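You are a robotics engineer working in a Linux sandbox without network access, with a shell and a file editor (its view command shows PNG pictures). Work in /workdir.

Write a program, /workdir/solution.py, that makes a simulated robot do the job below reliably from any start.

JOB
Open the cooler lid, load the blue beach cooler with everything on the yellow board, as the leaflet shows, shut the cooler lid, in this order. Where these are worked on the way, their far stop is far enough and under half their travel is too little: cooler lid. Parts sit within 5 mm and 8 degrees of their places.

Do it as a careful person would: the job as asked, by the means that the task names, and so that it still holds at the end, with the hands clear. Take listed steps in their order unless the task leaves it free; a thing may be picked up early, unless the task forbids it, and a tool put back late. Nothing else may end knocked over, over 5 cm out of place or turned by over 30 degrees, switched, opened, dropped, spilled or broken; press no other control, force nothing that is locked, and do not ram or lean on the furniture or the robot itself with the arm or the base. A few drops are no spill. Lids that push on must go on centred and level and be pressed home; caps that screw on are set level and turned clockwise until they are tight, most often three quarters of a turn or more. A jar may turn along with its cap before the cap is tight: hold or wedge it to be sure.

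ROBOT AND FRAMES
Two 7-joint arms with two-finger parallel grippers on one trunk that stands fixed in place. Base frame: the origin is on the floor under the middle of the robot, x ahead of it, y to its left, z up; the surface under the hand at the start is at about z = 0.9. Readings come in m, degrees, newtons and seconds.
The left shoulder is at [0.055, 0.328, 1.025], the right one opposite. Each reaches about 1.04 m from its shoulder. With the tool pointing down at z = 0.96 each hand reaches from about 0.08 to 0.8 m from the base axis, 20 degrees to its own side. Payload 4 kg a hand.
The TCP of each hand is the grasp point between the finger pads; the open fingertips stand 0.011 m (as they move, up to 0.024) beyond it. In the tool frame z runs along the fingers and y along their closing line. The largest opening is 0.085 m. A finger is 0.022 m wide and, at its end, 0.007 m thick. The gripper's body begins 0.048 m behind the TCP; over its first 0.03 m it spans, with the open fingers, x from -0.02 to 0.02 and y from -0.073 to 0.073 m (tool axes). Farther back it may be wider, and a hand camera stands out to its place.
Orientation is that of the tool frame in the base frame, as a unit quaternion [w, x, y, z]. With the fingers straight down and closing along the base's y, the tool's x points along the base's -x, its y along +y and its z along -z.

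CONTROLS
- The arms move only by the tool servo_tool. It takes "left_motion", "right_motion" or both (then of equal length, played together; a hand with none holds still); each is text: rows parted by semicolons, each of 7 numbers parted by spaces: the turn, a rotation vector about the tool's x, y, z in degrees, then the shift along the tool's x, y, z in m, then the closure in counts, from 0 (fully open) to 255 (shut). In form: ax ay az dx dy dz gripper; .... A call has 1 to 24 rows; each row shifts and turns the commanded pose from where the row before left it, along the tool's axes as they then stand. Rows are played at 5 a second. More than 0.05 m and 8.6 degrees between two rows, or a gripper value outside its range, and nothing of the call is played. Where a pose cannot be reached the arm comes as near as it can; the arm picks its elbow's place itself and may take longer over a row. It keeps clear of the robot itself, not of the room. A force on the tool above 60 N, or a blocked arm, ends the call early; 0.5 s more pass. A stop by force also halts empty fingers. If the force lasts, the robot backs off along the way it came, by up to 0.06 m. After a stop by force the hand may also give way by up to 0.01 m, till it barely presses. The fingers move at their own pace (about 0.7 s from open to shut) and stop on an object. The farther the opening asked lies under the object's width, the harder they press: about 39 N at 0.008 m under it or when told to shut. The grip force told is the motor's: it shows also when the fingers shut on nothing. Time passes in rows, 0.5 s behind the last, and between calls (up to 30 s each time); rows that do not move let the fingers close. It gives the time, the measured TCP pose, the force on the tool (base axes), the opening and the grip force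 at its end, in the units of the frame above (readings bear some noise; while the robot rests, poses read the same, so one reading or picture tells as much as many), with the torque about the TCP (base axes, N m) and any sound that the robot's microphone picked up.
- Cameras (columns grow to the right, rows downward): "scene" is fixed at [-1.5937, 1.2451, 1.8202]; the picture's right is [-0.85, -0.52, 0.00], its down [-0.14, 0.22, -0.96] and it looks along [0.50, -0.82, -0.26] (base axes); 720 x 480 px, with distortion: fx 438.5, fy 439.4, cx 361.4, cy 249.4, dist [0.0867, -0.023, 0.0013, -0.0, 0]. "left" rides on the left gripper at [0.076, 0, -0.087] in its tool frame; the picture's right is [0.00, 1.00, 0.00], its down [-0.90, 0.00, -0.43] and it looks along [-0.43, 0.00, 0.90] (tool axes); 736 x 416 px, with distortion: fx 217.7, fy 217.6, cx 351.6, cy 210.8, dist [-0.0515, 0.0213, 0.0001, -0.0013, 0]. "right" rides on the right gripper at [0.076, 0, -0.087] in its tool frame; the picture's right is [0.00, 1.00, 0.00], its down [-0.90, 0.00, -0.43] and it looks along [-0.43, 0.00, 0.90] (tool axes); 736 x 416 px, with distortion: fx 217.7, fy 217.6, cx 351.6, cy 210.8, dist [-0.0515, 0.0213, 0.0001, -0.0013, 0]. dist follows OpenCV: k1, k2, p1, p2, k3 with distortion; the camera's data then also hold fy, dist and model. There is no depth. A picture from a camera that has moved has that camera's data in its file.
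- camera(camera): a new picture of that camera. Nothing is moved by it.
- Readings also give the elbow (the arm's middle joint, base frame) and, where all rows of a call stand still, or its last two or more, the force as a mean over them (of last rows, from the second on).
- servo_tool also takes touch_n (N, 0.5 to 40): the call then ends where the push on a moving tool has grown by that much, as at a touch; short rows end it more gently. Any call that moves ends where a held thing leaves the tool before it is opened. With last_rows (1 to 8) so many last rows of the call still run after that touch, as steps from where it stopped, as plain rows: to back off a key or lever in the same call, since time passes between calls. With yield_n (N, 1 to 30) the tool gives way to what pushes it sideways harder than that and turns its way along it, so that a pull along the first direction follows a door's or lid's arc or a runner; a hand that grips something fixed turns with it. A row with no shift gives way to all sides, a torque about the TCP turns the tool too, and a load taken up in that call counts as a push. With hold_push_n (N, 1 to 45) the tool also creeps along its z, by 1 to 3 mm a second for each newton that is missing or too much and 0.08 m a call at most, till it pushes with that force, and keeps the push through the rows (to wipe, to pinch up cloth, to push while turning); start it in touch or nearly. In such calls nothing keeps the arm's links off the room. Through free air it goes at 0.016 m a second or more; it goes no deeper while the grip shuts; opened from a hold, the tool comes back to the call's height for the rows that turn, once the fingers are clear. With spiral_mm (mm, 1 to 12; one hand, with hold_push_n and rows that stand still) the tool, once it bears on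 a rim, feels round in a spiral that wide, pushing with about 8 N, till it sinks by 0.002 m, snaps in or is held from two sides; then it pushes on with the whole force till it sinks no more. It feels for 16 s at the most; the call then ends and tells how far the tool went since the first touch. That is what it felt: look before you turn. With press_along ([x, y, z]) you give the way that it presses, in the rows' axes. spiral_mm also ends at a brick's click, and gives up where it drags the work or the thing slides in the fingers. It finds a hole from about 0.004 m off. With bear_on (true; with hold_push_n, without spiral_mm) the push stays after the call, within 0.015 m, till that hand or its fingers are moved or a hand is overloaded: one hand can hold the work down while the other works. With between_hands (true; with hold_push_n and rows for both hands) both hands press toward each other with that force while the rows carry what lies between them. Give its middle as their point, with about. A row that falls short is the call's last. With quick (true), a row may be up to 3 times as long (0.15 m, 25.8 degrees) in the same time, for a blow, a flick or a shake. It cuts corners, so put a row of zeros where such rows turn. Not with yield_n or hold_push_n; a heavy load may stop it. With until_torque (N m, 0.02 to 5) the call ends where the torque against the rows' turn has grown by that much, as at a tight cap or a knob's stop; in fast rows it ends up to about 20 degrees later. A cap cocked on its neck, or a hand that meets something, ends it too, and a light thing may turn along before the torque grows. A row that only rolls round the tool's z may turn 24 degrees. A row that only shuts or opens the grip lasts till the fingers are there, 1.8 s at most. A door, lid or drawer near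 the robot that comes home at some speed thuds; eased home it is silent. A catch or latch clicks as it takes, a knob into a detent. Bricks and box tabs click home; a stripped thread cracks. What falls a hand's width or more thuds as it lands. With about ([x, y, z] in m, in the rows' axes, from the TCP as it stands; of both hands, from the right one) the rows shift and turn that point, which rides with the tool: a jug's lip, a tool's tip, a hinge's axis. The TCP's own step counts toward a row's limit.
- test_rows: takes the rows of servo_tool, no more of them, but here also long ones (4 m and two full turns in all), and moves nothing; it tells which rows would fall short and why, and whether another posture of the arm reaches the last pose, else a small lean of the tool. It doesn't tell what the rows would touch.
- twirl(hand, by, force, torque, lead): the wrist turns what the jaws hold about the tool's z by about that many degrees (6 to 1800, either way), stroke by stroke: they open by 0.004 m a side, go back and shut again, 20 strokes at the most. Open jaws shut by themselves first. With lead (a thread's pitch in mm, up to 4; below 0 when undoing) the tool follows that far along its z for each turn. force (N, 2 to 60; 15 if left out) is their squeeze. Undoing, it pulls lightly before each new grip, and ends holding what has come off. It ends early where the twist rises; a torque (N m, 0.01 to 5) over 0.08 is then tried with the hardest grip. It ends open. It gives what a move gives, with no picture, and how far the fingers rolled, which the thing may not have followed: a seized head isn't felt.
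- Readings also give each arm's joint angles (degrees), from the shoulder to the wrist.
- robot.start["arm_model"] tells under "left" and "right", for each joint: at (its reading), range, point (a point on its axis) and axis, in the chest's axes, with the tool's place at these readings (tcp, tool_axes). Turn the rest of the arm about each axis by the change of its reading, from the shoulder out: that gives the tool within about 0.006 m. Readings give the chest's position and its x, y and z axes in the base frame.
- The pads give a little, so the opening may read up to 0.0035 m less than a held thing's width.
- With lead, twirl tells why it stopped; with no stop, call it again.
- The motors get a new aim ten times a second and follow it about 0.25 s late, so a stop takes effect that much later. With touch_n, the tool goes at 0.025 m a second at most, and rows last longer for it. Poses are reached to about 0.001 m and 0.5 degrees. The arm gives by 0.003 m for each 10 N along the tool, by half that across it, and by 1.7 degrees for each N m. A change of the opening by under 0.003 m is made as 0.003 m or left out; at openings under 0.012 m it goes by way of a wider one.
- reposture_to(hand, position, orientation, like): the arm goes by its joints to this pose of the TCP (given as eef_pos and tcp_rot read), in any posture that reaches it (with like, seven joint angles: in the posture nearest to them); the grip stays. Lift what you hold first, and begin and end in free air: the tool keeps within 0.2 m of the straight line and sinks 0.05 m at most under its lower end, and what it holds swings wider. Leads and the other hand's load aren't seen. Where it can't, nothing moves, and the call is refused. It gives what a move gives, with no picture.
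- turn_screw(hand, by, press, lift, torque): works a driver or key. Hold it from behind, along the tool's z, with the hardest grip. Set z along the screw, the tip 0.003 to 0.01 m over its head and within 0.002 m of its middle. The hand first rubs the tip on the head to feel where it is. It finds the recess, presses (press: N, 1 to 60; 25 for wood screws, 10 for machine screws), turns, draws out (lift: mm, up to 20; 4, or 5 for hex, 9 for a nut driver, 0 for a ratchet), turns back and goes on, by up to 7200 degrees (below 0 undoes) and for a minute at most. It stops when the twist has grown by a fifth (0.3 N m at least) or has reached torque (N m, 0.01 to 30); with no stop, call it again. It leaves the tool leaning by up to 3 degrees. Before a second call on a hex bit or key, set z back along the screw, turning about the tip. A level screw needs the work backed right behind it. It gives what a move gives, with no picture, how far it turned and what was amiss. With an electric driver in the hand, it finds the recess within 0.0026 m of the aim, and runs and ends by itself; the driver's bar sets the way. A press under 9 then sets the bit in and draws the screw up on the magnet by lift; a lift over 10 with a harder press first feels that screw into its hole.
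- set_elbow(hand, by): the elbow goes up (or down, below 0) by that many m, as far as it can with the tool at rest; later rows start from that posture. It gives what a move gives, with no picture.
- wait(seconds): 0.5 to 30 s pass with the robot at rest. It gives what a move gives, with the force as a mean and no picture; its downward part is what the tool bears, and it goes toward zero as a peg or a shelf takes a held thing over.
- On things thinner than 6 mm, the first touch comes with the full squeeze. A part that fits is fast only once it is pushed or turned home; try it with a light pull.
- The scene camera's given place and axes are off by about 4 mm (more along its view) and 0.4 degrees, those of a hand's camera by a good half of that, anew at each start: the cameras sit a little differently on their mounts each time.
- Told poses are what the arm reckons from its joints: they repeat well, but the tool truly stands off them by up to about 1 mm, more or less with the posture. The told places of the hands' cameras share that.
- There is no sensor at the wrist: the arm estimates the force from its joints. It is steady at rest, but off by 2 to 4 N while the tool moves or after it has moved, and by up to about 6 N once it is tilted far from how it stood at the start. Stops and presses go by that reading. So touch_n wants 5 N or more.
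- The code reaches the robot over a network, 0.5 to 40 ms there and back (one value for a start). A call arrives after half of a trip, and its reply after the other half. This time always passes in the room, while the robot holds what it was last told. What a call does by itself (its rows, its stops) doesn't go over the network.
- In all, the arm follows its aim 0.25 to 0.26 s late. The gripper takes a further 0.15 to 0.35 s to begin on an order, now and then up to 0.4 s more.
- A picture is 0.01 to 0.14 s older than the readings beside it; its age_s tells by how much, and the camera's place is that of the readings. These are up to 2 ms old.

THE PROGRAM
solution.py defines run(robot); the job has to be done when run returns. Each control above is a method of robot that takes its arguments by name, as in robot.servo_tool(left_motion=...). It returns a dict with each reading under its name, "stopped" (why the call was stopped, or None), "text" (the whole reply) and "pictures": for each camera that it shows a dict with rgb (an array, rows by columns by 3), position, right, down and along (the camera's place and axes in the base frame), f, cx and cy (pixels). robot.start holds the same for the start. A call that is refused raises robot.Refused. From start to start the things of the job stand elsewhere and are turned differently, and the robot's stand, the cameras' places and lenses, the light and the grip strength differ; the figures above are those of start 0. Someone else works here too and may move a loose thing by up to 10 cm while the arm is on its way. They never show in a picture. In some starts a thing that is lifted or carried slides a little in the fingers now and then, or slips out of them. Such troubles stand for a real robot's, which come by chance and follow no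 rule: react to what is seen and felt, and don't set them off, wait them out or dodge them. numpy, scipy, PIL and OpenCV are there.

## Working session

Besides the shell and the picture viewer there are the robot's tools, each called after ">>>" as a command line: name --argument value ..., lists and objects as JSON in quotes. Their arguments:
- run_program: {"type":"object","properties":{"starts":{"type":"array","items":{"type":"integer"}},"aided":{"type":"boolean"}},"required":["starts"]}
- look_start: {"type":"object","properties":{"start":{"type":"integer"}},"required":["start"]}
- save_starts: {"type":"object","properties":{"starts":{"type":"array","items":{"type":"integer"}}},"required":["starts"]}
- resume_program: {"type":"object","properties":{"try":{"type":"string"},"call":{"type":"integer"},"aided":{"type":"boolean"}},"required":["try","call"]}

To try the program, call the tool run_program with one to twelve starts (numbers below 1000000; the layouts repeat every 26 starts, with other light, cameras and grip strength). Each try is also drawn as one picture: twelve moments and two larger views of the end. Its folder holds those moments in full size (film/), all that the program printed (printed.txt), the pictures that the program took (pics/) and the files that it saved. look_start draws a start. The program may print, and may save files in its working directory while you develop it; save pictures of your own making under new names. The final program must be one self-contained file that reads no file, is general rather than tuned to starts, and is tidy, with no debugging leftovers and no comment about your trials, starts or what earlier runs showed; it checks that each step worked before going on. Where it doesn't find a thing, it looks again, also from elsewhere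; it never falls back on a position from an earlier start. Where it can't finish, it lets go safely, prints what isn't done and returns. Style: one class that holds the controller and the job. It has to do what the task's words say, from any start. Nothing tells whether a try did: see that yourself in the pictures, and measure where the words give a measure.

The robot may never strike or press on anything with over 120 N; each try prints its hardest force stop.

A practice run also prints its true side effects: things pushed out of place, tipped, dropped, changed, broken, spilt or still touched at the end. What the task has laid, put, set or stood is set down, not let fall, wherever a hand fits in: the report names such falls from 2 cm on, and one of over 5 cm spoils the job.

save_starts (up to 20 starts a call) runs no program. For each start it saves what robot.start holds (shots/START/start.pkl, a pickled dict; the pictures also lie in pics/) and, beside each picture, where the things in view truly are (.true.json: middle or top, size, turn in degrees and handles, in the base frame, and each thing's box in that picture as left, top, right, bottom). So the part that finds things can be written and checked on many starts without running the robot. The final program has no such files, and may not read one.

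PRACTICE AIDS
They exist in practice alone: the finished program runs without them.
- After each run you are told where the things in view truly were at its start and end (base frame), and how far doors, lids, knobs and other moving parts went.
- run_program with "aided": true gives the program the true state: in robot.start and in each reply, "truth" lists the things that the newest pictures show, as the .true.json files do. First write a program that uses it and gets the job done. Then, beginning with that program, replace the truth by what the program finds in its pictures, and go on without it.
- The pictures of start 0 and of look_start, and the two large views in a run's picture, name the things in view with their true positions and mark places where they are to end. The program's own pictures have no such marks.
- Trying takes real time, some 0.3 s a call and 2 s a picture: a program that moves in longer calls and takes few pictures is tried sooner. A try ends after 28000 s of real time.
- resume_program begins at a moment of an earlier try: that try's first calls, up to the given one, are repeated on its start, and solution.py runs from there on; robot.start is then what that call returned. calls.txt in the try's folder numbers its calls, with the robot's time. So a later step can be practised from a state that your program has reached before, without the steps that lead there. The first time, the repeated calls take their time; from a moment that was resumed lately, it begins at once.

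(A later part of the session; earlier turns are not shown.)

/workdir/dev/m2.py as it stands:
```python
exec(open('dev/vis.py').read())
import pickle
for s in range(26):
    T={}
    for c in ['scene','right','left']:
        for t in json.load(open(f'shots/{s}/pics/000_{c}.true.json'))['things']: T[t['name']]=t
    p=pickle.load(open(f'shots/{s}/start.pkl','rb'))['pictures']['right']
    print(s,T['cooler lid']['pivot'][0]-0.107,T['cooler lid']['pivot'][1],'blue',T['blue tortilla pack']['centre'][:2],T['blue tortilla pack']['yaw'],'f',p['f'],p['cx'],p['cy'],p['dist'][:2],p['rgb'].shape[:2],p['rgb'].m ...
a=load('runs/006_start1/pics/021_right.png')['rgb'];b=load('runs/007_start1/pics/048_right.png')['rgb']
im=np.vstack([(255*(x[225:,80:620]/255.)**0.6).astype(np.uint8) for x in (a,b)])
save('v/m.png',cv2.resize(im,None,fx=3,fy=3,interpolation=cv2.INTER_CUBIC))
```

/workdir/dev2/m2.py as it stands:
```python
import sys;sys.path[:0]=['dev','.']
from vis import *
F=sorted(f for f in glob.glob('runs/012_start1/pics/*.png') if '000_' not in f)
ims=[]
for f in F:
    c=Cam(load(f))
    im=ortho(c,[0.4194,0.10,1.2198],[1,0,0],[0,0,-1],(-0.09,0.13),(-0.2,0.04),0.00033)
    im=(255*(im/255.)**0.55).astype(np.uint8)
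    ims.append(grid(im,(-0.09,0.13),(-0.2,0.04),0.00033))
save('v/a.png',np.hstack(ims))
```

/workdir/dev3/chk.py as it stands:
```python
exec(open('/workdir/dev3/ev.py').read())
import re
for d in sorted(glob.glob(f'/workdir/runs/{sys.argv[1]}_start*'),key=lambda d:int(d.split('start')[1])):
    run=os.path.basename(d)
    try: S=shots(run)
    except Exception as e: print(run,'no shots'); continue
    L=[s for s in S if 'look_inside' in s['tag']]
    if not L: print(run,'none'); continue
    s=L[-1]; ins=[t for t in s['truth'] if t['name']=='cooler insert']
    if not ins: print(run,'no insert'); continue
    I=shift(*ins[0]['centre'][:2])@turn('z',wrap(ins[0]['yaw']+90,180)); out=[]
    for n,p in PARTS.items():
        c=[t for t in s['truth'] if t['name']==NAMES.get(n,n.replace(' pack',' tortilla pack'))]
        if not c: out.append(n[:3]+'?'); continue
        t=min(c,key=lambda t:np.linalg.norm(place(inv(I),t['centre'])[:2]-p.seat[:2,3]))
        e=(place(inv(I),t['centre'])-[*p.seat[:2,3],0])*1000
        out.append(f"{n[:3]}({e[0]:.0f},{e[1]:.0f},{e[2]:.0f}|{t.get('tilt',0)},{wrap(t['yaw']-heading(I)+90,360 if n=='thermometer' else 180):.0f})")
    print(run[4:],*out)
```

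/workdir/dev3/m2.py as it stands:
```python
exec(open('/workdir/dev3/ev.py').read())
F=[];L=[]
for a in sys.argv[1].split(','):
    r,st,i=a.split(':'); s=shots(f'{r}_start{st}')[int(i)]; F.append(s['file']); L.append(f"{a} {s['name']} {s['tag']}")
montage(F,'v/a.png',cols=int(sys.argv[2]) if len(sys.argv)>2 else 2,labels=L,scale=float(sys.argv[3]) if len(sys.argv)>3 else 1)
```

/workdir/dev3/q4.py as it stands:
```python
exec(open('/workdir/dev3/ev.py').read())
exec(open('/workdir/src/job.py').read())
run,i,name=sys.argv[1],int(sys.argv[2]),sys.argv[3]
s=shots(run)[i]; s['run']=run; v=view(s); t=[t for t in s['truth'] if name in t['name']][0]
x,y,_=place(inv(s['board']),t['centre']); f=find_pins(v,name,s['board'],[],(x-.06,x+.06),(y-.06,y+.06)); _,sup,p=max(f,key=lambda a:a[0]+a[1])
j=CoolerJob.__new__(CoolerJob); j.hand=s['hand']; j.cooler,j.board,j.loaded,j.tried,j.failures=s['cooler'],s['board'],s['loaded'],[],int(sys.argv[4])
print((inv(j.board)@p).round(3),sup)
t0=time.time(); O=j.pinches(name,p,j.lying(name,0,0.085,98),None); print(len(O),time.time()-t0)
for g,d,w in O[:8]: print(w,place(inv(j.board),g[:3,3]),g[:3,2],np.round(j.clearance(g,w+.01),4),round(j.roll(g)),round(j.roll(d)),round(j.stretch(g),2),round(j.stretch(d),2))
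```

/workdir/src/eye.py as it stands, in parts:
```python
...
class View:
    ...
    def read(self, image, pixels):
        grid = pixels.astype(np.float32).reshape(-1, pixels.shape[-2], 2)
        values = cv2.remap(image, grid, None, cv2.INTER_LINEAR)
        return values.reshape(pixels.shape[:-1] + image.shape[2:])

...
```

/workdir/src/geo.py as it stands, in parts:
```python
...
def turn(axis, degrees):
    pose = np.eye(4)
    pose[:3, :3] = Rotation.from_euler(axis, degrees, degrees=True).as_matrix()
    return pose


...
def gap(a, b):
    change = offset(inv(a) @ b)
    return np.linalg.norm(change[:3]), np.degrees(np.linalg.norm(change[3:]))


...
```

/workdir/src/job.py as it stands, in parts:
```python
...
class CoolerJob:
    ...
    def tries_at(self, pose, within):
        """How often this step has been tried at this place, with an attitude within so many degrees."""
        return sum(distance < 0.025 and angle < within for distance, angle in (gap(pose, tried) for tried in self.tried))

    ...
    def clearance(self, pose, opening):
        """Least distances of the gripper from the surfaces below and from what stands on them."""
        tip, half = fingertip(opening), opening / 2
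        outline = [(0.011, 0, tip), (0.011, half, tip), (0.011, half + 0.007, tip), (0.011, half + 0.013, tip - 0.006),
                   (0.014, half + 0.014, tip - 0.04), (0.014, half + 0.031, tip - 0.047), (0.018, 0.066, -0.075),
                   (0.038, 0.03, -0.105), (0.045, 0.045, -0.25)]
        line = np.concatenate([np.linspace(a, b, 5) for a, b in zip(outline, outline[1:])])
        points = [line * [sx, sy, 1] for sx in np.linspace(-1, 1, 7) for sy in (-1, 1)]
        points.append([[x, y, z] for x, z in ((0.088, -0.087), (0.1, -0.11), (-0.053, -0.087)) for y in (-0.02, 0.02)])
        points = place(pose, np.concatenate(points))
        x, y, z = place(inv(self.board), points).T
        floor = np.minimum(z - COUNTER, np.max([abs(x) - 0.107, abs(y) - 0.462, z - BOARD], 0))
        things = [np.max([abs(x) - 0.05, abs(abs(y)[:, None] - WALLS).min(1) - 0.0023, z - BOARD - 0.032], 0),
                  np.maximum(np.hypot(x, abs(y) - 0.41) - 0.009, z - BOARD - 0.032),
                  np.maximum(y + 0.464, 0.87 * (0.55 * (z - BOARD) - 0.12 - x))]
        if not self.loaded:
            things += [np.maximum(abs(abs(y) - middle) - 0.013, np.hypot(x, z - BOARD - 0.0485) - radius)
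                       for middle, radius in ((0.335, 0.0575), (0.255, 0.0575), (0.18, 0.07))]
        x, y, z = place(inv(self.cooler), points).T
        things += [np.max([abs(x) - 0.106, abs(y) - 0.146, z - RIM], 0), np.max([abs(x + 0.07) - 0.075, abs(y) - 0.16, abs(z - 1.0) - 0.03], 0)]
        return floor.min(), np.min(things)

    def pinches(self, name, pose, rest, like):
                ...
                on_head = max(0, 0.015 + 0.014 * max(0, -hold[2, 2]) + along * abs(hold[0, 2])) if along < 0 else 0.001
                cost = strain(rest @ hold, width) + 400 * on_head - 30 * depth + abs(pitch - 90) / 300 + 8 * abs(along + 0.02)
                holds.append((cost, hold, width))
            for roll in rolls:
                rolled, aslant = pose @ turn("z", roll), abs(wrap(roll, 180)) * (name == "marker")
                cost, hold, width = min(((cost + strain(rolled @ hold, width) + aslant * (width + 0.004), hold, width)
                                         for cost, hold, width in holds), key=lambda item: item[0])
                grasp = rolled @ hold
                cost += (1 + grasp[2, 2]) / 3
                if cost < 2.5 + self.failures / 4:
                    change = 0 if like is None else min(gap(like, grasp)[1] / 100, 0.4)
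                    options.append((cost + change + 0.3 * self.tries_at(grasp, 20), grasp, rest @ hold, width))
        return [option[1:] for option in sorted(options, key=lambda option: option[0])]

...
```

```bash
cd /workdir; python3 - <<'E'
s=open('src/job.py').read()
old=s[s.index("        outline = [(0.011, 0, tip)"):s.index("        line = np.concatenate")]
new='''        outline = [(0.011, half, tip - 0.04), (0.011, half, tip - 0.02), (0.011, half, tip), (0.011, 0, tip), (0.011, half + 0.007, tip),
                   (0.011, half + 0.013, tip - 0.006), (0.014, half + 0.014, tip - 0.04), (0.014, half + 0.031, tip - 0.047),
                   (0.018, 0.066, -0.075), (0.038, 0.03, -0.105), (0.045, 0.045, -0.25)]
'''
s=s.replace(old,new)
open('src/job.py','w').write(s)
E
python3 dev3/q4.py 041_start60 37 thermometer 0; python3 dev3/q4.py 041_start60 37 thermometer 4; cat dev3/q5.py; grep -n "thermometer\|secure" runs/041_start40/printed.txt; awk '/STEP thermometer/{f=1} f' runs/041_start40/log.txt | grep -E "LOOK|pin |feel take|TROUBLE|locate" | cut -c1-200 | head -30
```

```text
[[ 0.     0.501 -0.866 -0.028]
 [ 0.    -0.866 -0.501 -0.44 ]
 [-1.     0.    -0.     0.927]
 [ 0.     0.     0.     1.   ]] 0.534050968024657
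6 0.667762041091919
0.006 [-0.0178 -0.4261  0.9434] [ 0.2119 -0.3472 -0.9135] [0.0033 0.0031] -120 -123 0.35 0.49
0.006 [-0.0178 -0.4261  0.9434] [ 0.2119 -0.3472 -0.9135] [0.0033 0.0031] 60 57 0.35 0.49
0.006 [-0.0195 -0.4233  0.9415] [ 0.3062 -0.5018 -0.809 ] [0.0012 0.0035] 52 57 0.29 0.49
0.006 [-0.0195 -0.4233  0.9415] [ 0.3062 -0.5018 -0.809 ] [0.0012 0.0035] -128 -123 0.29 0.49
0.006 [-0.0154 -0.419   0.9437] [ 0.0748 -0.6194 -0.7815] [ 0.0018 -0.0003] 40 49 0.34 0.53
0.006 [-0.0154 -0.419   0.9437] [ 0.0748 -0.6194 -0.7815] [ 0.0018 -0.0003] -140 -131 0.34 0.53
[[ 0.     0.501 -0.866 -0.028]
 [ 0.    -0.866 -0.501 -0.44 ]
 [-1.     0.    -0.     0.927]
 [ 0.     0.     0.     1.   ]] 0.534050968024657
10 0.6407835483551025
0.006 [-0.0178 -0.4261  0.9434] [ 0.2119 -0.3472 -0.9135] [0.0033 0.0031] -120 -123 0.35 0.49
0.006 [-0.0178 -0.4261  0.9434] [ 0.2119 -0.3472 -0.9135] [0.0033 0.0031] 60 57 0.35 0.49
0.006 [-0.0195 -0.4233  0.9415] [ 0.3062 -0.5018 -0.809 ] [0.0012 0.0035] 52 57 0.29 0.49
0.006 [-0.0195 -0.4233  0.9415] [ 0.3062 -0.5018 -0.809 ] [0.0012 0.0035] -128 -123 0.29 0.49
0.006 [-0.0154 -0.419   0.9437] [ 0.0748 -0.6194 -0.7815] [ 0.0018 -0.0003] 40 49 0.34 0.53
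0.006 [-0.0154 -0.419   0.9437] [ 0.0748 -0.6194 -0.7815] [ 0.0018 -0.0003] -140 -131 0.34 0.53
0.006 [-0.0136 -0.423   0.9446] [-0.0163 -0.4701 -0.8825] [ 0.0027 -0.0013] -133 -131 0.39 0.53
0.006 [-0.0136 -0.423   0.9446] [-0.0163 -0.4701 -0.8825] [ 0.0027 -0.0013] 47 49 0.39 0.53
# best pinch for the first look at each pin, over runs
exec(open('/workdir/dev3/ev.py').read())
exec(open('/workdir/src/job.py').read())
seen=set()
for r in sys.argv[1].split(','):
  for d in sorted(glob.glob(f'/workdir/runs/{r}_*')):
    run=os.path.basename(d); lay=int(run.split('start')[1])%26
    if lay in seen: continue
    seen.add(lay); S=shots(run); out=[]
    for name in ('thermometer','marker'):
        L=[s for s in S if s['name']==name and 'see_pin' in s['tag']]
        if not L: continue
        s=L[0]; s['run']=run; v=view(s); t=[t for t in s['truth'] if name in t['name']][0]
        x,y,_=place(inv(s['board']),t['centre']); f=find_pins(v,name,s['board'],[],(x-.06,x+.06),(y-.06,y+.06))
        if not f: out.append('none'); continue
        _,sup,p=max(f,key=lambda a:a[0]+a[1])
        j=CoolerJob.__new__(CoolerJob); j.hand=s['hand']; j.cooler,j.board,j.loaded,j.tried,j.failures=s['cooler'],s['board'],s['loaded'],[],0
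        O=j.pinches(name,p,j.lying(name,0,0.085,98),None); e=np.linalg.norm(place(p,[0,0,t['size'][2]/2-0.044])-t['centre'])*1000
        out.append(f"{name[:4]} {x:.3f},{y:.3f} e{e:.0f} n{len(O)} "+(f"w{O[0][2]} {np.round(np.array(j.clearance(O[0][0],O[0][2]+.01))*1000,1)} z{O[0][0][2,2]:.2f}" if O else ''))
    print(run,*out,sep=' | ')
1:thermometer: the thermometer lay where the right hand could not get at it
3:thermometer: the thermometer lay where the right hand could not get at it
 280.5   LOOK 35 thermometer locate_pin<locate_pin
 280.5      locate thermometer [0.243, -0.59, 0.916] -101.0 90 err [ 0.6 -0.5 -0.4] 0
 284.0   LOOK 36 thermometer see_pin<see_pin
 284.0      pin thermometer [0.243, -0.59, 0.916] -101.0 90 err [0.7 3.7 5.4] 0
 289.4   LOOK 37 thermometer see_pin<see_pin
 289.4      pin thermometer [0.243, -0.59, 0.916] -101.0 90 err [ 0.9 -0.1 -0.4] 0
 289.4 TROUBLE the thermometer lay where the right hand could not get at it ['load_pin', 'lay_out']
 298.0   LOOK 38 thermometer look_inside<is_loaded
 300.9   LOOK 39 thermometer locate_pin<locate_pin
 304.4   LOOK 40 thermometer locate_pin<locate_pin
 304.4      locate thermometer [0.243, -0.59, 0.916] -101.0 90 err [ 0.5 -0.8 -0.4] 0
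 307.8   LOOK 41 thermometer see_pin<see_pin
 307.8      pin thermometer [0.243, -0.59, 0.916] -101.0 90 err [0.8 3.4 5. ] 0
 318.3   LOOK 42 thermometer see_pin<see_pin
 318.3      pin thermometer [0.243, -0.59, 0.916] -101.0 90 err [ 0.1  0.8 -0.4] 0
 318.3 TROUBLE the thermometer lay where the right hand could not get at it ['load_pin', 'lay_out']
 337.6   LOOK 43 thermometer look_inside<is_loaded
 340.7   LOOK 44 thermometer locate_pin<locate_pin
 343.7   LOOK 45 thermometer locate_pin<locate_pin
 347.7   LOOK 46 thermometer locate_pin<locate_pin
 351.5   LOOK 47 thermometer locate_pin<locate_pin
 360.6   LOOK 48 thermometer locate_pin<locate_pin
 363.7   LOOK 49 thermometer locate_pin<locate_pin
 363.7      locate thermometer [0.243, -0.59, 0.916] -101.0 90 err [ 0.8 -0.7 -0.4] 0
 371.2   LOOK 50 thermometer see_pin<see_pin
 371.2      pin thermometer [0.243, -0.59, 0.916] -101.0 90 err [0.7 4.  6.6] 0
 376.0   LOOK 51 thermometer see_pin<see_pin
 376.0      pin thermometer [0.243, -0.59, 0.916] -101.0 90 err [ 1.1  1.  -0.4] 0
 380.2   LOOK 52 thermometer see_pin<see_pin
 380.2      pin thermometer [0.243, -0.59, 0.916] -101.0 90 err [ 1.   1.6 -0.3] 0
```

```bash
cd /workdir; python3 dev3/m2.py 041:40:35,041:40:36,041:40:37,041:40:52 2 1; python3 dev3/q4.py 041_start40 37 thermometer 0;  python3 dev3/q4.py 041_start40 37 thermometer 8; grep -n "LOOK 52" -A 14 runs/041_start40/log.txt | cut -c1-230
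```

```text
[[-0.    -0.244 -0.97  -0.112]
 [ 0.    -0.97   0.244 -0.436]
 [-1.     0.     0.     0.915]
 [ 0.     0.     0.     1.   ]] 0.4691670622819523
0 0.6707289218902588
[[-0.    -0.244 -0.97  -0.112]
 [ 0.    -0.97   0.244 -0.436]
 [-1.     0.     0.     0.915]
 [ 0.     0.     0.     1.   ]] 0.4691670622819523
13 0.6463577747344971
0.032 [-0.128  -0.4316  0.9329] [ 0.4564 -0.1093 -0.883 ] [0.0032 0.0003] -106 -101 0.29 0.37
0.032 [-0.128  -0.4316  0.9329] [ 0.4564 -0.1093 -0.883 ] [0.0032 0.0003] 74 79 0.29 0.37
0.032 [-0.1271 -0.4279  0.9325] [ 0.4137 -0.2879 -0.8637] [-0.001   0.0017] -112 -101 0.24 0.37
0.032 [-0.1271 -0.4279  0.9325] [ 0.4137 -0.2879 -0.8637] [-0.001   0.0017] 68 79 0.24 0.37
0.006 [-0.0978 -0.4392  0.9356] [ 0.2515 -0.0603 -0.966 ] [-0.0025 -0.0001] -127 -116 0.34 0.41
0.032 [-0.1228 -0.4287  0.9342] [ 0.2048 -0.2556 -0.9449] [-0.0023  0.0011] -132 -112 0.28 0.4
0.032 [-0.1228 -0.4287  0.9342] [ 0.2048 -0.2556 -0.9449] [-0.0023  0.0011] 48 68 0.28 0.4
0.006 [-0.0941 -0.4311  0.9344] [-0.0949 -0.3955 -0.9135] [-0.0057  0.004 ] 18 53 0.32 0.46
254: 380.2   LOOK 52 thermometer see_pin<see_pin
255- 380.2      pin thermometer [0.243, -0.59, 0.916] -101.0 90 err [ 1.   1.6 -0.3] 0
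256- 383.1 move lay_out r [ 0.199 -0.58   0.96 ] e [ 0.5 -0.1  1. ] F [-0.4, -2.0, -0.5] w 0.0428 0.2 J [ 20 -49  66 135  37  48  15] 
257- 385.0 feel take r [ 0.213 -0.583  0.934] e [ 0.7  0.1 -0.7] F [-0.9, -0.9, 0.2] w 0.0423 0.0 J [ 24 -46  73 138  43  40  12] 
258- 386.7 grip take r [ 0.213 -0.583  0.933] e [-0.3 -0.2 -0.1] F [-0.7, -0.8, -0.9] w 0.032 34.9 J [ 24 -46  73 138  43  40  12] 
259- 388.2 move take r [ 0.213 -0.583  0.973] e [ 0.4 -0.1 -0.3] F [-0.1, -1.6, -2.5] w 0.032 34.6 J [ 21 -47  65 133  36  48  14] 
260- 392.4 move lay_out r [ 0.337 -0.082  0.978] e [-1.8  0.1  0.6] F [0.5, -1.2, 0.4] w 0.032 34.8 J [135 -28  95 120   5  44  60] 
261- 395.2 feel lay_out r [ 0.337 -0.082  0.948] e [ 1.4 -0.4  0.3] F [0.6, -1.5, 0.0] w 0.032 35.1 J [140 -30 101 123   8  38  59] 
262- 396.3 grip release r [ 0.339 -0.082  0.948] e [ 0.  -0.1  0. ] F [0.6, -1.4, 0.3] w 0.0564 0.1 J [140 -30 101 123   8  38  59] 
263- 397.2 move lay_out r [ 0.337 -0.082  0.988] e [-0.3 -0.2  0.7] F [1.4, -1.7, -2.4] w 0.0564 0.0 J [134 -28  94 119   4  45  60] 
264- 398.1 move lay_out r [ 0.337 -0.082  1.068] e [ 0.2  0.2 -0.6] F [1.0, -1.6, -2.1] w 0.0564 0.2 J [125 -24  83 108   0  60  59] 
265- 400.3 unwind limber r [ 0.35 -0.28  1.26] e [ 0.8  0.  -0.5] F [0.8, -0.6, -2.0] w 0.0852 0.0 J [ 91 -22  42  79  26 104  55] 
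266- 409.9 move travel r [ 0.335 -0.175  1.044] e [-0.5  1.   0.3] F [0.8, -2.0, -0.2] w 0.0852 0.1 J [  6  -1  11 119 -38  70 111] 
267- 409.9   LOOK 53 thermometer see_pin<see_pin
268- 409.9      pin thermometer [0.335, -0.053, 0.928] 8.0 90 err [-0.3  2.6 -0.4] 0
```

View /workdir/v/a.png

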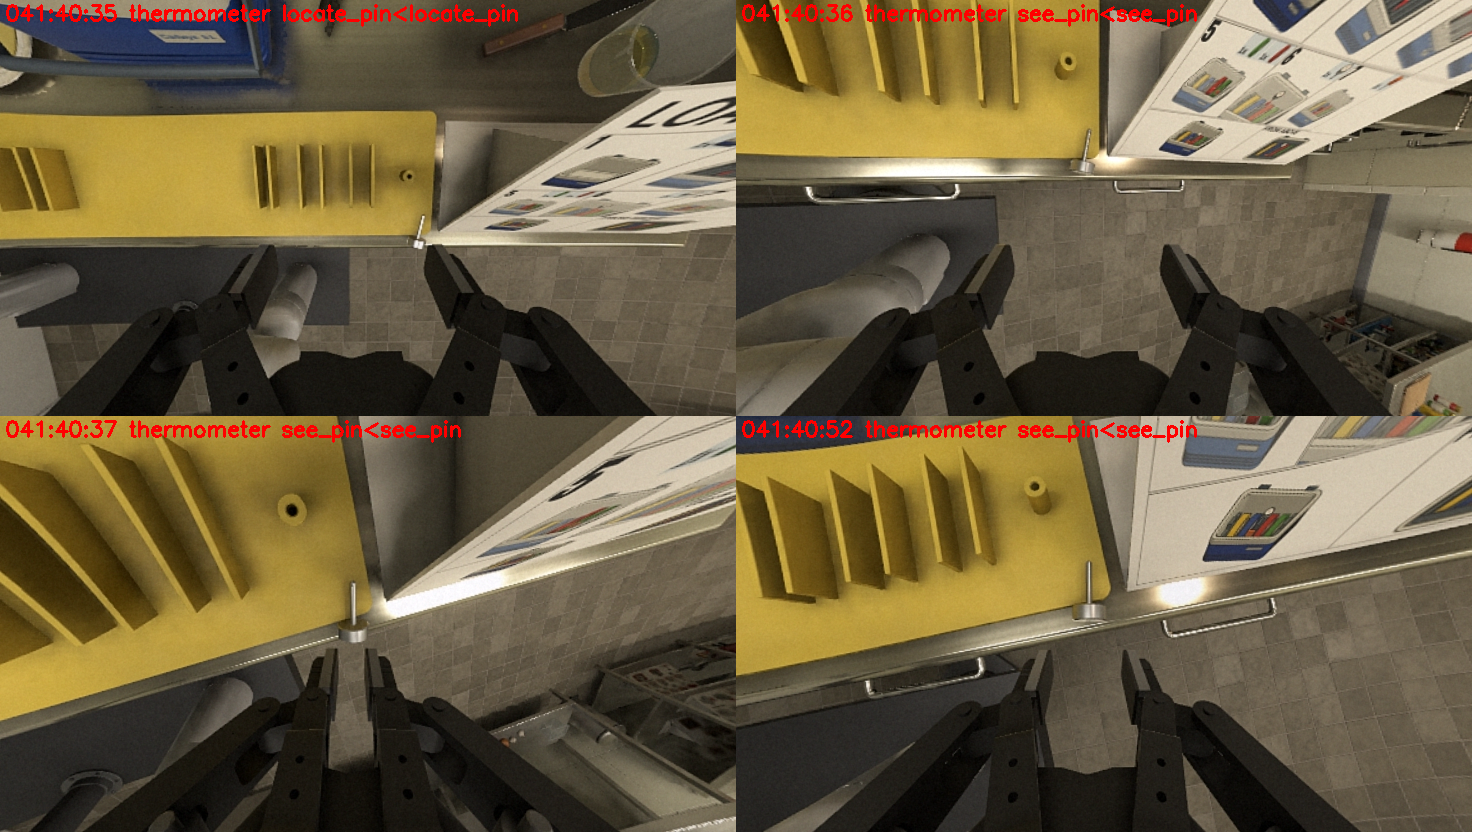

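```bash
cd /workdir; python3 - <<'E'
s=open('src/job.py').read()
old=s[s.index("                cost += (1 + grasp[2, 2]) / 3\n"):s.index("        return [option[1:]")]
new='''                cost += (1 + grasp[2, 2]) / 3 + 0.3 * (self.tries_at(grasp, 20) + self.tries_at(grasp @ turn("z", 180), 12))
                if cost < 3 + self.failures / 4:
                    change = 0 if like is None else min(gap(like, grasp)[1] / 100, 0.4)
                    options.append((cost + change, grasp, rest @ hold, width))
'''
s=s.replace(old,new)
open('src/job.py','w').write(s)
E
python3 dev3/q4.py 041_start40 37 thermometer 0; python3 dev3/q5.py 041,033,031,029,026,022; cat dev3/x5.py; python3 dev3/res.py 041_start60 35 dev3/x5.py
```

```text
[[-0.    -0.244 -0.97  -0.112]
 [ 0.    -0.97   0.244 -0.436]
 [-1.     0.     0.     0.915]
 [ 0.     0.     0.     1.   ]] 0.4691670622819523
2 0.6491425037384033
0.032 [-0.128  -0.4316  0.9329] [ 0.4564 -0.1093 -0.883 ] [0.0032 0.0003] -106 -101 0.29 0.37
0.032 [-0.128  -0.4316  0.9329] [ 0.4564 -0.1093 -0.883 ] [0.0032 0.0003] 74 79 0.29 0.37
041_start40 | ther -0.097,-0.439 e9 n41 w0.006 [1.3 8.4] z-0.91 | mark 0.085,0.310 e3 n24 w0.006 [ 2.1 11.9] z-1.00
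041_start44 | ther -0.099,-0.425 e2 n49 w0.006 [ 1.8 12.8] z-0.91 | mark 0.024,0.383 e3 n18 w0.006 [2.5 8. ] z-1.00
041_start50 | ther -0.037,-0.118 e2 n65 w0.006 [ 4.3 24.3] z-0.98 | mark -0.013,0.386 e4 n7 w0.03 [3.6 2.4] z-1.00
041_start53 | ther 0.090,-0.399 e1 n41 w0.006 [ 3.3 14.6] z-0.98 | mark 0.028,0.381 e1 n6 w0.006 [1.6 1.7] z-1.00
041_start54 | ther 0.058,-0.388 e2 n35 w0.006 [3.7 8.2] z-0.98 | mark -0.022,0.402 e1 n14 w0.006 [2.1 4.7] z-1.00
041_start60 | ther -0.015,-0.434 e1 n10 w0.006 [3.3 3.1] z-0.91
041_start61 | ther 0.078,-0.387 e3 n43 w0.006 [ 6.4 15.7] z-1.00 | mark -0.084,0.433 e2 n20 w0.006 [ 1.8 31.2] z-1.00
041_start67 | ther -0.031,-0.376 e2 n38 w0.006 [7.1 3.1] z-1.00 | mark -0.036,0.419 e1 n19 w0.006 [2.5 7.9] z-1.00
033_start26 | ther -0.082,-0.295 e2 n43 w0.006 [ 2.  21.7] z-0.98 | mark 0.098,0.353 e1 n72 w0.006 [ 5.3 21.2] z-0.93
033_start55 | ther -0.074,-0.293 e3 n78 w0.006 [ 7.7 13.7] z-1.00 | mark -0.063,0.380 e1 n24 w0.006 [ 1.6 10. ] z-1.00
033_start58 | ther -0.076,-0.295 e1 n77 w0.006 [ 2.1 16.6] z-0.91 | mark 0.060,0.423 e3 n25 w0.006 [ 1.5 28. ] z-1.00
033_start64 | ther 0.085,-0.328 e2 n48 w0.006 [ 7.4 14.5] z-1.00 | mark 0.082,0.267 e1 n27 w0.006 [1.3 7.7] z-1.00
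031_start31 | ther 0.052,-0.409 e1 n39 w0.006 [ 3.9 10.2] z-0.98 | mark -0.066,0.422 e1 n21 w0.006 [ 2.3 20.7] z-1.00
031_start33 | ther -0.075,-0.434 e1 n36 w0.006 [1.8 8.1] z-0.88 | mark -0.100,0.328 e3 n61 w0.006 [4.4 8.7] z-0.92
031_start47 | ther -0.078,-0.410 e2 n48 w0.006 [ 5.1 11.1] z-0.97 | mark 0.089,0.102 e2 n26 w0.006 [0.4 6.7] z-0.97
031_start51 | ther 0.070,-0.399 e1 n34 w0.006 [ 5.4 13.6] z-0.98 | mark -0.099,0.215 e6 n29 w0.006 [0.7 8.9] z-0.98
029_start10 | ther 0.050,-0.413 e1 n41 w0.006 [2.  8.6] z-0.94 | mark 0.078,0.373 e1 n26 w0.006 [1.3 8.4] z-1.00
029_start11 | ther 0.078,-0.427 e1 n37 w0.006 [ 4.6 16.7] z-0.97 | mark -0.053,0.434 e1 n19 w0.006 [ 2.6 34.3] z-1.00
029_start13 | ther 0.047,-0.415 e2 n29 w0.006 [2.6 9. ] z-0.91 | mark 0.083,0.411 e1 n43 w0.006 [ 1.9 19.2] z-1.00
029_start4 | ther 0.083,-0.328 e2 n45 w0.006 [ 7.3 12.6] z-1.00 | mark -0.093,0.305 e1 n37 w0.006 [ 1.2 14.4] z-1.00
026_start22 | ther -0.075,-0.295 e2 n73 w0.006 [4.4 9.8] z-0.97 | mark 0.055,0.430 e1 n25 w0.006 [ 2.4 15.7] z-1.00
022_start17 | ther -0.089,-0.158 e1 n80 w0.006 [ 4.6 13.9] z-0.97 | mark 0.091,0.255 e2 n30 w0.006 [ 2.5 14. ] z-1.00
022_start19 | ther 0.041,-0.432 e1 n18 w0.006 [1.8 8.7] z-0.88 | mark 0.095,0.299 e1 n59 w0.006 [ 1.7 24.2] z-1.00
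022_start20 | ther 0.037,-0.436 e1 n16 w0.006 [3.1 8.2] z-0.81 | mark 0.082,0.324 e2 n29 w0.006 [ 1.4 12.9] z-1.00
022_start23 | ther -0.050,-0.405 e2 n39 w0.006 [ 3.1 10.4] z-0.98 | mark -0.096,0.198 e1 n50 w0.006 [ 1.4 16.4] z-1.00
def practice(j):
    name="thermometer"
    print(j.insist(name, lambda: j.load_pin(name), lambda: j.is_loaded(name), 4))
1429 lines
/workdir/runs/041_start60/pics/186_right.png 272.3 look_inside<is_loaded
157 272.3 s camera
```

>>> resume_program --try "041_start60" --call 157 --aided true

```text
start 60: the program ran to its end; ended at 351 s after 41 calls; force stops 0; side effects: none; picture: runs/042_start60/film.png
truly, at the start (base frame, m): cooler lid middle [0.653, -0.205, 1.078], turned to -0.0 degrees (shut 0.0, open 108.0); cooler insert middle [0.383, -0.144, 0.973], turned -89.0 degrees; warming stone middle [0.379, 0.036, 0.965], turned -89.0 degrees; warming stone middle [0.387, -0.324, 0.965], turned -89.0 degrees; yellow tortilla pack middle [0.389, -0.399, 0.965], turned -89.0 degrees; blue tortilla pack middle [0.376, 0.19, 0.965], turned -89.0 degrees; red tortilla pack middle [0.391, -0.479, 0.965], turned -89.0 degrees; green tortilla pack middle [0.378, 0.11, 0.965], turned -89.0 degrees; dial thermometer middle [0.38, -0.581, 0.928], turned -60.0 degrees; table marker middle [0.463, 0.293, 0.918], turned 14.0 degrees; cooler handle middle [0.557, -0.205, 1.0], turned to 112.0 degrees (shut 112.0, open 0.0); dial middle [0.59, 0.34, 0.948], turned to 0.0 degrees (shut 0.0, open 355.0); yellow parts board middle [0.383, -0.144, 0.922], turned -89.0 degrees; kitchen timer middle [0.59, 0.34, 0.917], turned -100.0 degrees; beach cooler middle [0.655, -0.205, 0.982], turned -90.0 degrees; middle drawer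 middle [0.419, -0.318, 0.754], slid to 0.0 (shut 0.0, open 0.38)
truly, at the end (base frame, m): cooler lid middle [0.808, -0.207, 1.166], turned to 108.0 degrees (shut 0.0, open 108.0); cooler insert middle [0.656, -0.208, 0.979], turned -90.0 degrees; warming stone middle [0.656, -0.099, 0.991], turned -90.0 degrees; warming stone middle [0.656, -0.317, 0.991], turned -90.0 degrees; yellow tortilla pack middle [0.655, -0.13, 0.991], turned -91.0 degrees; blue tortilla pack middle [0.655, -0.174, 0.991], turned -91.0 degrees; red tortilla pack middle [0.656, -0.242, 0.991], turned -90.0 degrees; green tortilla pack middle [0.656, -0.287, 0.991], turned -90.0 degrees; dial thermometer middle [0.704, -0.208, 1.002], turned 57.0 degrees; table marker middle [0.463, 0.293, 0.918], turned 14.0 degrees; cooler handle middle [0.558, -0.206, 1.0], turned to 112.0 degrees (shut 112.0, open 0.0); beach cooler middle [0.656, -0.206, 0.982], turned -90.0 degrees; yellow parts board middle [0.383, -0.144, 0.922], turned -89.0 degrees; press lever middle [0.709, -0.459, 0.939], turned to 183.0 degrees (shut 0.0, open 183.0); tortilla middle [0.615, 0.1, 0.906], its own corners [[0.668, 0.055, 0.906], [0.66, 0.153, 0.906], [0.561, 0.145, 0.906], [0.57, 0.046, 0.906]], 100% lying open; white plate middle [0.615, 0.1, 0.91], turned -90.0 degrees
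truly, parts that move: cooler lid turns from 0 (shut) to 108 (open) degrees: -0 at the start, -0 to 108 on the way, 108 at the end; cooler handle turns from 112 (shut) to 0 (open) degrees: 112 at the start, 112 to 112 on the way, 112 at the end; dial turns from 0 (shut) to 355 (open) degrees: 0 at the start, 0 to 0 on the way, 0 at the end; middle drawer slides from 0 (shut) to 380 (open) mm: 0 at the start, 0 to 0 on the way, 0 at the end; press lever turns from 0 (shut) to 183 (open) degrees: 183 at the start, 183 to 183 on the way, 183 at the end; left drawer slides from 0 (shut) to 380 (open) mm: 0 at the start, 0 to 0 on the way, 0 at the end; right drawer slides from 0 (shut) to 380 (open) mm: 0 at the start, 0 to 0 on the way, 0 at the end
True
```

```bash
cd /workdir; python3 dev3/chk.py 041; cat runs/041_start67/printed.txt; grep -n "STEP insert" -A 16 runs/041_start67/log.txt | cut -c1-200; grep -n "STEP green" -A 75 runs/041_start67/log.txt | cut -c1-215 | grep -v "^.*grip " | head -80
```

```text
start40 ins(0,0,979|0,0) lef(1,1,991|0,0) rig(1,1,991|0,0) yel(4,-0,991|0,0) blu(-2,-1,991|0,0) gre(2,-1,991|0,0) red(1,1,991|0,0) the(0,0,1002|0,-1) mar(1,-1,1009|2,-1)
start44 ins(0,0,979|0,0) lef(2,-1,991|0,0) rig(1,0,991|0,0) yel(2,1,991|0,0) blu(1,-1,991|0,0) gre(2,-1,991|0,0) red(1,1,991|0,1) the(0,0,1002|2,1) mar(1,-1,1009|1,-1)
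start50 ins(0,0,979|0,0) lef(2,-0,991|0,0) rig(1,1,991|0,0) yel(0,-0,991|0,-1) blu(1,-1,991|0,-1) gre(1,-1,991|0,0) red(0,-0,991|0,0) the(0,-1,1002|2,-2) mar(-0,0,1009|2,0)
start53 ins(0,0,979|0,0) lef(2,1,991|0,-1) rig(1,1,991|0,0) yel(-1,-0,991|0,-1) blu(-2,-0,991|0,0) gre(0,-0,991|0,0) red(-2,2,991|0,-1) the(0,0,1002|0,-1) mar(0,1,1009|1,-2)
start54 ins(0,0,979|0,0) lef(1,-1,991|0,-1) rig(-1,-2,991|0,-1) yel(-1,1,991|0,0) blu(0,-1,991|0,0) gre(0,-1,991|0,0) red(-1,1,991|0,0) the(0,-1,1002|0,-1) mar(0,0,1009|2,0)
start60 ins(0,0,979|0,0) lef(0,-1,991|0,0) rig(0,0,991|0,0) yel(-1,-1,991|0,-1) blu(-1,-1,991|0,-1) gre(0,-0,991|0,0) red(0,-1,991|0,0) the(-325,-371,928|90,30) mar(-145,501,918|90,-76)
start61 ins(0,0,979|0,0) lef(1,-0,991|0,0) rig(1,1,991|0,0) yel(2,1,991|0,0) blu(2,-0,991|0,0) gre(1,0,991|0,0) red(1,3,991|0,0) the(0,0,1002|2,1) mar(0,-1,1009|2,0)
start67 ins(0,0,979|0,0) lef(1,-0,991|0,-1) rig(0,1,991|0,0) yel(-3,1,991|0,0) blu(-3,-0,991|0,0) gre(-4,-1,991|0,0) red(-2,1,991|0,0) the(0,0,1002|0,1) mar(-1,0,1009|2,-3)
insert: the insert is no longer where it was
   at 70 shot 9 load_insert>pick>see_standing>see_standing
right stone: the part slipped out of the fingers
   at 156 shot 21 load_stone>pick>take>move>play>play
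276 OFF held green pack [ 3. -1.  8.] -2
278 SLOW lower green pack 33
red pack: the red pack does not sit in the fingers as it was taken
   at 331 shot 42 load_pack>aim>aim
The cooler is loaded and shut.
630
30:  60.1 STEP insert
31-  68.9 move travel r [ 0.265 -0.172  1.129] e [ 0.4  0.4 -0.3] F [-0.4, 1.0, 0.4] w 0.0853 0.0 J [ -4 -26 -27 110 -10  73 -22] 
32-  68.9   LOOK 8 insert see_standing<see_standing
33-  68.9      standing insert [0.343, -0.153, 0.973] -90.0 0 err [ 0.4 -0.4 -0.4] 1
34-  70.2 move swing r [ 0.334 -0.153  1.09 ] e [-0.5  0.5  0.6] F [0.3, 1.6, 1.7] w 0.0853 0.0 J [-13 -15 -46 110   2  61 -35] 
35-  70.2   LOOK 9 insert see_standing<see_standing
36-  70.2 TROUBLE the insert is no longer where it was ['load_insert', 'pick', 'see_standing', 'see_standing']
37-  71.6 back_off back_off r [ 0.334 -0.153  1.14 ] e [-0.5 -0.3 -0.1] F [-1.3, 1.2, -2.4] w 0.0853 0.1 J [-12 -16 -42 102   1  70 -32] 
38-  72.3 grip back_off r [ 0.333 -0.153  1.14 ] e [ 0.1 -0.1 -0.3] F [-1.5, 1.2, -2.2] w 0.0853 0.1 J [-12 -16 -42 102   1  70 -32] 
39-  74.5 move travel r [ 0.54  -0.203  1.176] e [ 1.1  1.  -0.3] F [0.4, 0.2, 0.1] w 0.0853 0.0 J [-12  12 -41  78  19  71 -29] 
40-  74.5   LOOK 10 insert look_inside<is_loaded
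41-  77.0 move travel r [ 0.294 -0.154  1.221] e [-1.2 -0.4 -1.1] F [0.8, 0.0, 0.5] w 0.0853 0.1 J [-14 -21 -40  89  -3  87 -27] 
42-  77.0   LOOK 11 insert survey<locate
43-  84.3 move travel r [ 0.28  -0.205  1.13 ] e [-0.2 -0.1 -0.1] F [-0.2, 2.5, 0.5] w 0.0853 0.1 J [ -7 -26 -22 111 -10  73 -15] 
44-  84.3   LOOK 12 insert see_standing<see_standing
45-  84.3      standing insert [0.358, -0.19, 0.973] -90.0 0 err [ 0.2 -0.5 -0.4] 0
46-  85.7 move swing r [ 0.35  -0.191  1.09 ] e [0.1 0.8 0.5] F [-0.9, 2.4, 2.8] w 0.0853 0.1 J [-13 -16 -37 112  -1  60 -24] 
184: 260.7 STEP green pack
185- 264.1 move travel r [0.265 0.061 1.127] e [-1.3 -1.  -0.4] F [0.4, 1.7, 2.2] w 0.0853 0.2 J [ 26   6 -52  93  24  67 -86] 
186- 264.1   LOOK 36 green pack see_standing<see_standing
187- 264.1      standing green pack [0.343, 0.102, 0.965] -90.0 0 err [ 0.7 -1.3  0.3] 1
188- 265.3 move swing r [0.319 0.102 1.075] e [-0.1  1.   0.4] F [0.3, 1.0, 2.9] w 0.0853 0.0 J [ 43  27 -47  79  44  83 -93] 
189- 265.3   LOOK 37 green pack see_standing<see_standing
190- 265.3      standing green pack [0.343, 0.102, 0.965] -90.0 0 err [ 0.6 -0.2  0.5] 0
191- 266.6 move pick r [0.319 0.102 1.05 ] e [ 0.5 -0.8  0.3] F [-0.3, 0.8, -0.5] w 0.0552 0.1 J [ 43  27 -46  84  45  79 -96] 
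192- 268.8 feel take r [0.319 0.102 1.015] e [-0.5  1.1 -1.1] F [1.1, 1.7, 1.2] w 0.0552 0.1 J [  44   29  -45   88   46   74 -100] 
194- 271.7 move take r [0.319 0.102 1.06 ] e [ 0.2 -0.6  0.3] F [-0.1, 0.5, -1.2] w 0.026 33.8 J [ 42  27 -47  83  44  80 -95] 
195- 276.2 move load_pack r [ 0.581 -0.271  1.201] e [0.4 0.5 1.6] F [-0.8, 1.0, -0.3] w 0.026 34.4 J [-13  16 -37  68  24  79 -21] 
196- 276.2   LOOK 38 green pack aim<aim
197- 276.2      held green pack [0.602, -0.276, 1.146] -90.0 8 err [ 3.3 -0.7  8.5] -2
198- 276.2      slide [-0.8 -0.2  0.2  0.  -0.1 -0. ]
199- 277.8 move load_pack r [ 0.582 -0.271  1.121] e [-1.   0.4 -0.3] F [0.6, -0.6, -1.3] w 0.026 34.2 J [-13  16 -36  82  25  66 -25] 
200- 278.8 move lower r [ 0.582 -0.266  1.088] e [ 0.2 -0.7 -0. ] F [-0.4, 0.6, -1.0] w 0.026 34.4 J [-14  17 -37  87  28  60 -29] 
201- 281.1 feel lower r [ 0.582 -0.269  1.061] e [-0.2 -1.   1. ] F [-0.5, -2.7, -0.3] w 0.026 34.2 J [-14  18 -36  91  29  56 -31] 
202- 282.6 feel lower r [ 0.582 -0.271  1.04 ] e [ 0.3  0.3 13.1] F [0.5, -3.2, 0.6] w 0.026 33.4 J [-14  19 -36  92  29  55 -31] stopped in row 5 (right hand): the force on the tool changed by as much as was asked;
203- 283.7 feel lower r [ 0.582 -0.271  1.04 ] e [ 0.1  0.5 13.1] F [-0.3, -0.5, 0.3] w 0.026 33.6 J [-14  18 -36  92  29  55 -31] stopped in row 3 (right hand): the force on the tool changed by as much as was asked
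204- 284.8 move lower r [ 0.582 -0.266  1.088] e [-0.4  1.3 -0.4] F [0.3, 0.6, 0.1] w 0.026 34.2 J [-14  17 -37  87  26  60 -27] 
205- 285.6 move lower r [ 0.582 -0.264  1.088] e [ 0.4 -0.3 -0.1] F [0.4, -0.2, -2.8] w 0.026 34.3 J [-13  18 -36  87  27  61 -28] 
206- 287.9 feel lower r [ 0.582 -0.266  1.061] e [ 0.2 -1.3  0.6] F [0.7, -2.3, 1.2] w 0.026 34.1 J [-12  18 -35  91  29  56 -31] 
207- 289.4 feel lower r [ 0.582 -0.269  1.04 ] e [ 0.8 -0.6 13.1] F [-0.2, -1.8, -0.2] w 0.026 33.8 J [-13  18 -35  92  29  54 -31] stopped in row 5 (right hand): the force on the tool changed by as much as was aske
208- 290.4 feel lower r [ 0.582 -0.269  1.04 ] e [ 0.4 -0.9 13.2] F [-0.6, -2.8, 0.4] w 0.026 33.8 J [-13  18 -34  92  28  54 -31] stopped in row 3 (right hand): the force on the tool changed by as much as was asked
209- 291.4 move lower r [ 0.582 -0.264  1.088] e [-0.2  3.3 -0.5] F [0.4, 0.6, -1.9] w 0.026 33.5 J [-13  17 -36  87  26  60 -28] 
210- 292.2 move lower r [ 0.582 -0.269  1.088] e [-0.  -1.3  0.2] F [1.8, 1.5, -2.3] w 0.026 33.6 J [-13  17 -35  87  26  60 -28] 
211- 294.8 feel lower r [ 0.582 -0.271  1.061] e [ 0.7  0.8 -0.6] F [2.4, 3.1, -3.1] w 0.026 33.7 J [-13  18 -34  91  27  55 -29] 
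212- 296.2 feel lower r [ 0.582 -0.274  1.04 ] e [ 0.3  3.1 12.9] F [-0.3, 4.8, 1.5] w 0.026 33.8 J [-13  18 -34  92  28  54 -30] stopped in row 5 (right hand): the force on the tool changed by as much as was asked;
213- 297.4 feel lower r [ 0.582 -0.274  1.04 ] e [-0.3  2.6 12.9] F [-0.5, 3.4, -0.2] w 0.026 33.3 J [-12  18 -33  92  28  54 -30] stopped in row 3 (right hand): the force on the tool changed by as much as was asked
214- 298.4 move lower r [ 0.582 -0.269  1.088] e [ 1.  -1.6 -0.3] F [1.2, 0.7, -3.0] w 0.026 33.5 J [-12  17 -34  86  26  61 -28] 
215- 299.1 move lower r [ 0.585 -0.266  1.088] e [-0.5 -0.  -0.3] F [1.1, 1.1, -1.1] w 0.026 33.9 J [-12  17 -34  86  26  60 -27] 
216- 301.4 feel lower r [ 0.585 -0.269  1.061] e [ 0.9 -0.2  1.2] F [0.8, -0.2, 0.5] w 0.026 33.8 J [-12  18 -33  90  27  56 -29] 
217- 303.0 feel lower r [ 0.585 -0.271  1.04 ] e [ 0.1  1.5 12.9] F [-1.8, 0.4, 1.2] w 0.026 34.2 J [-11  18 -32  92  28  54 -30] stopped in row 5 (right hand): the force on the tool changed by as much as was asked;
218- 304.1 feel lower r [ 0.585 -0.271  1.04 ] e [ 0.3  1.1 13. ] F [-0.6, 0.3, 1.6] w 0.026 33.8 J [-11  18 -32  92  28  54 -30] stopped in row 3 (right hand): the force on the tool changed by as much as was asked;
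219- 305.2 move lower r [ 0.585 -0.266  1.088] e [-0.1  0.6 -0.3] F [0.6, 2.3, -1.7] w 0.026 34.0 J [-12  17 -33  86  25  60 -26] 
220- 305.9 move lower r [ 0.58  -0.266  1.088] e [ 0.3  0.5 -0.4] F [1.5, -0.1, -1.9] w 0.026 33.7 J [-11  17 -33  87  25  60 -27] 
221- 308.2 feel lower r [ 0.58  -0.269  1.061] e [ 0.6 -0.3  0.4] F [-0.3, -0.8, -0.1] w 0.026 33.4 J [-11  17 -32  91  26  55 -29] 
222- 309.8 feel lower r [ 0.58  -0.271  1.04 ] e [ 0.1  1.2 12.7] F [-0.6, 2.2, 0.9] w 0.026 33.6 J [-11  17 -31  93  27  53 -30] stopped in row 5 (right hand): the force on the tool changed by as much as was asked;
223- 310.9 feel lower r [ 0.58  -0.271  1.04 ] e [-0.1  0.2 12.4] F [1.0, 1.7, 0.8] w 0.026 33.6 J [-11  17 -31  94  26  52 -29] stopped in row 3 (right hand): the force on the tool changed by as much as was asked; 
224- 310.9      lowered in 33
226- 313.6 move load_pack r [ 0.58  -0.266  1.087] e [-0.9 -0.3  0.2] F [0.4, 0.7, 0.3] w 0.0304 0.1 J [-11  16 -32  88  24  59 -26] 
227- 314.6 move load_pack r [ 0.549 -0.267  1.127] e [ 0.7 -0.1 -0.8] F [1.0, 1.7, 0.1] w 0.0304 0.0 J [-12  11 -33  86  20  64 -23] 
228- 315.9 move travel r [ 0.54  -0.204  1.175] e [-0.1 -0.2  1. ] F [0.6, 1.7, -0.1] w 0.0853 0.1 J [ -8  10 -34  78  17  71 -28] 
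229- 315.9   LOOK 39 green pack look_inside<is_loaded
230- 315.9 STEP red pack
231- 319.1 move travel r [ 0.264 -0.471  1.131] e [-0.7  0.8 -0.8] F [1.1, 1.5, 2.5] w 0.0853 0.1 J [-26 -24  11 112  -3  73  39] 
232- 319.1   LOOK 40 red pack see_standing<see_standing
233- 319.1      standing red pack [0.342, -0.488, 0.965] -90.0 0 err [1.  0.1 0.5] 0
234- 320.1 move swing r [ 0.319 -0.487  1.075] e [ 0.3 -0.4 -0.3] F [0.2, 0.2, 0.7] w 0.0853 0.1 J [-22 -15  20 118 -12  59  47] 
235- 320.1   LOOK 41 red pack see_standing<see_standing
236- 320.1      standing red pack [0.342, -0.488, 0.965] -90.0 0 err [ 0.8 -0.4  0.5] 0
237- 321.5 move pick r [ 0.319 -0.488  1.05 ] e [ 0.   0.7 -0.2] F [0.5, 1.5, 1.8] w 0.0552 0.1 J [-22 -14  21 122 -13  54  49] 
238- 323.4 feel take r [ 0.319 -0.488  1.015] e [ 0.2 -0.1  0.6] F [1.2, 0.6, 1.2] w 0.0552 0.1 J [-21 -12  24 127 -17  48  55] 
240- 326.8 move take r [ 0.319 -0.489  1.061] e [ 0.3 -0.9 -0.1] F [-0.8, 1.3, -2.2] w 0.026 33.7 J [-22 -15  22 120 -13  56  49] 
241- 331.1 move load_pack r [ 0.581 -0.238  1.202] e [-1.4  2.3  0.3] F [0.6, 0.0, -0.5] w 0.026 34.0 J [ -2  14 -21  68  12  76 -19] 
242- 331.1   LOOK 42 red pack aim<aim
243- 331.1 TROUBLE the red pack does not sit in the fingers as it was taken ['load_pack', 'aim', 'aim']
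245- 335.2 back_off back_off r [ 0.319 -0.489  1.27 ] e [-0.8  1.   1.8] F [-1.0, 0.1, -1.5] w 0.026 33.9 J [-31 -13  13  80 -14  94  41] 
246- 337.1 move back_off r [ 0.319 -0.489  1.061] e [-1.  -0.5  0.3] F [0.6, 0.7, -1.4] w 0.026 33.8 J [-30 -14  16 120 -16  57  52] 
247- 337.9 move back_off r [ 0.319 -0.489  1.061] e [ 0.4 -0.1 -0.2] F [1.2, 0.3, -1.0] w 0.026 33.6 J [-30 -14  16 120 -16  57  52] 
248- 339.6 feel back_off r [ 0.319 -0.488  1.016] e [ 0.5  0.2 25.8] F [1.4, 1.8, -1.4] w 0.026 33.7 J [-29 -13  17 123 -17  53  54] stopped in row 6 (right hand): the force on the tool changed by as much as was ask
249- 340.5 feel back_off r [ 0.319 -0.488  1.016] e [ 0.5 -0.1 25.7] F [0.9, 2.9, -1.0] w 0.026 33.9 J [-29 -13  17 123 -17  53  54] stopped in row 2 (right hand): the force on the tool changed by as much as was ask
251- 343.6 back_off back_off r [ 0.319 -0.489  1.14 ] e [ 0.4  0.4 -0.3] F [-0.8, 1.8, 0.0] w 0.0555 0.1 J [-29 -16  14 107 -13  71  46] 
253- 347.9 move travel r [ 0.54  -0.203  1.175] e [ 1.1 -1.2  0.1] F [-0.3, 2.8, 1.1] w 0.0853 0.1 J [ -6  10 -32  78  16  71 -28] 
254- 347.9   LOOK 43 red pack look_inside<is_loaded
255- 350.5 move travel r [ 0.294 -0.154  1.221] e [-0.6 -0.9 -0.7] F [0.6, 1.1, 1.4] w 0.0853 0.0 J [ -5 -18 -36  89   1  87 -31] 
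256- 350.5   LOOK 44 red pack survey<locate
257- 353.9 move travel r [ 0.252 -0.472  1.131] e [-0.6  0.1 -0. ] F [-1.4, 1.1, 1.2] w 0.0853 0.0 J [  5 -31  24 113  12  75  19] 
258- 353.9   LOOK 45 red pack see_standing<see_standing
259- 353.9      standing red pack [0.329, -0.489, 0.965] -90.0 0 err [1.2 0.1 0.4] 1
```

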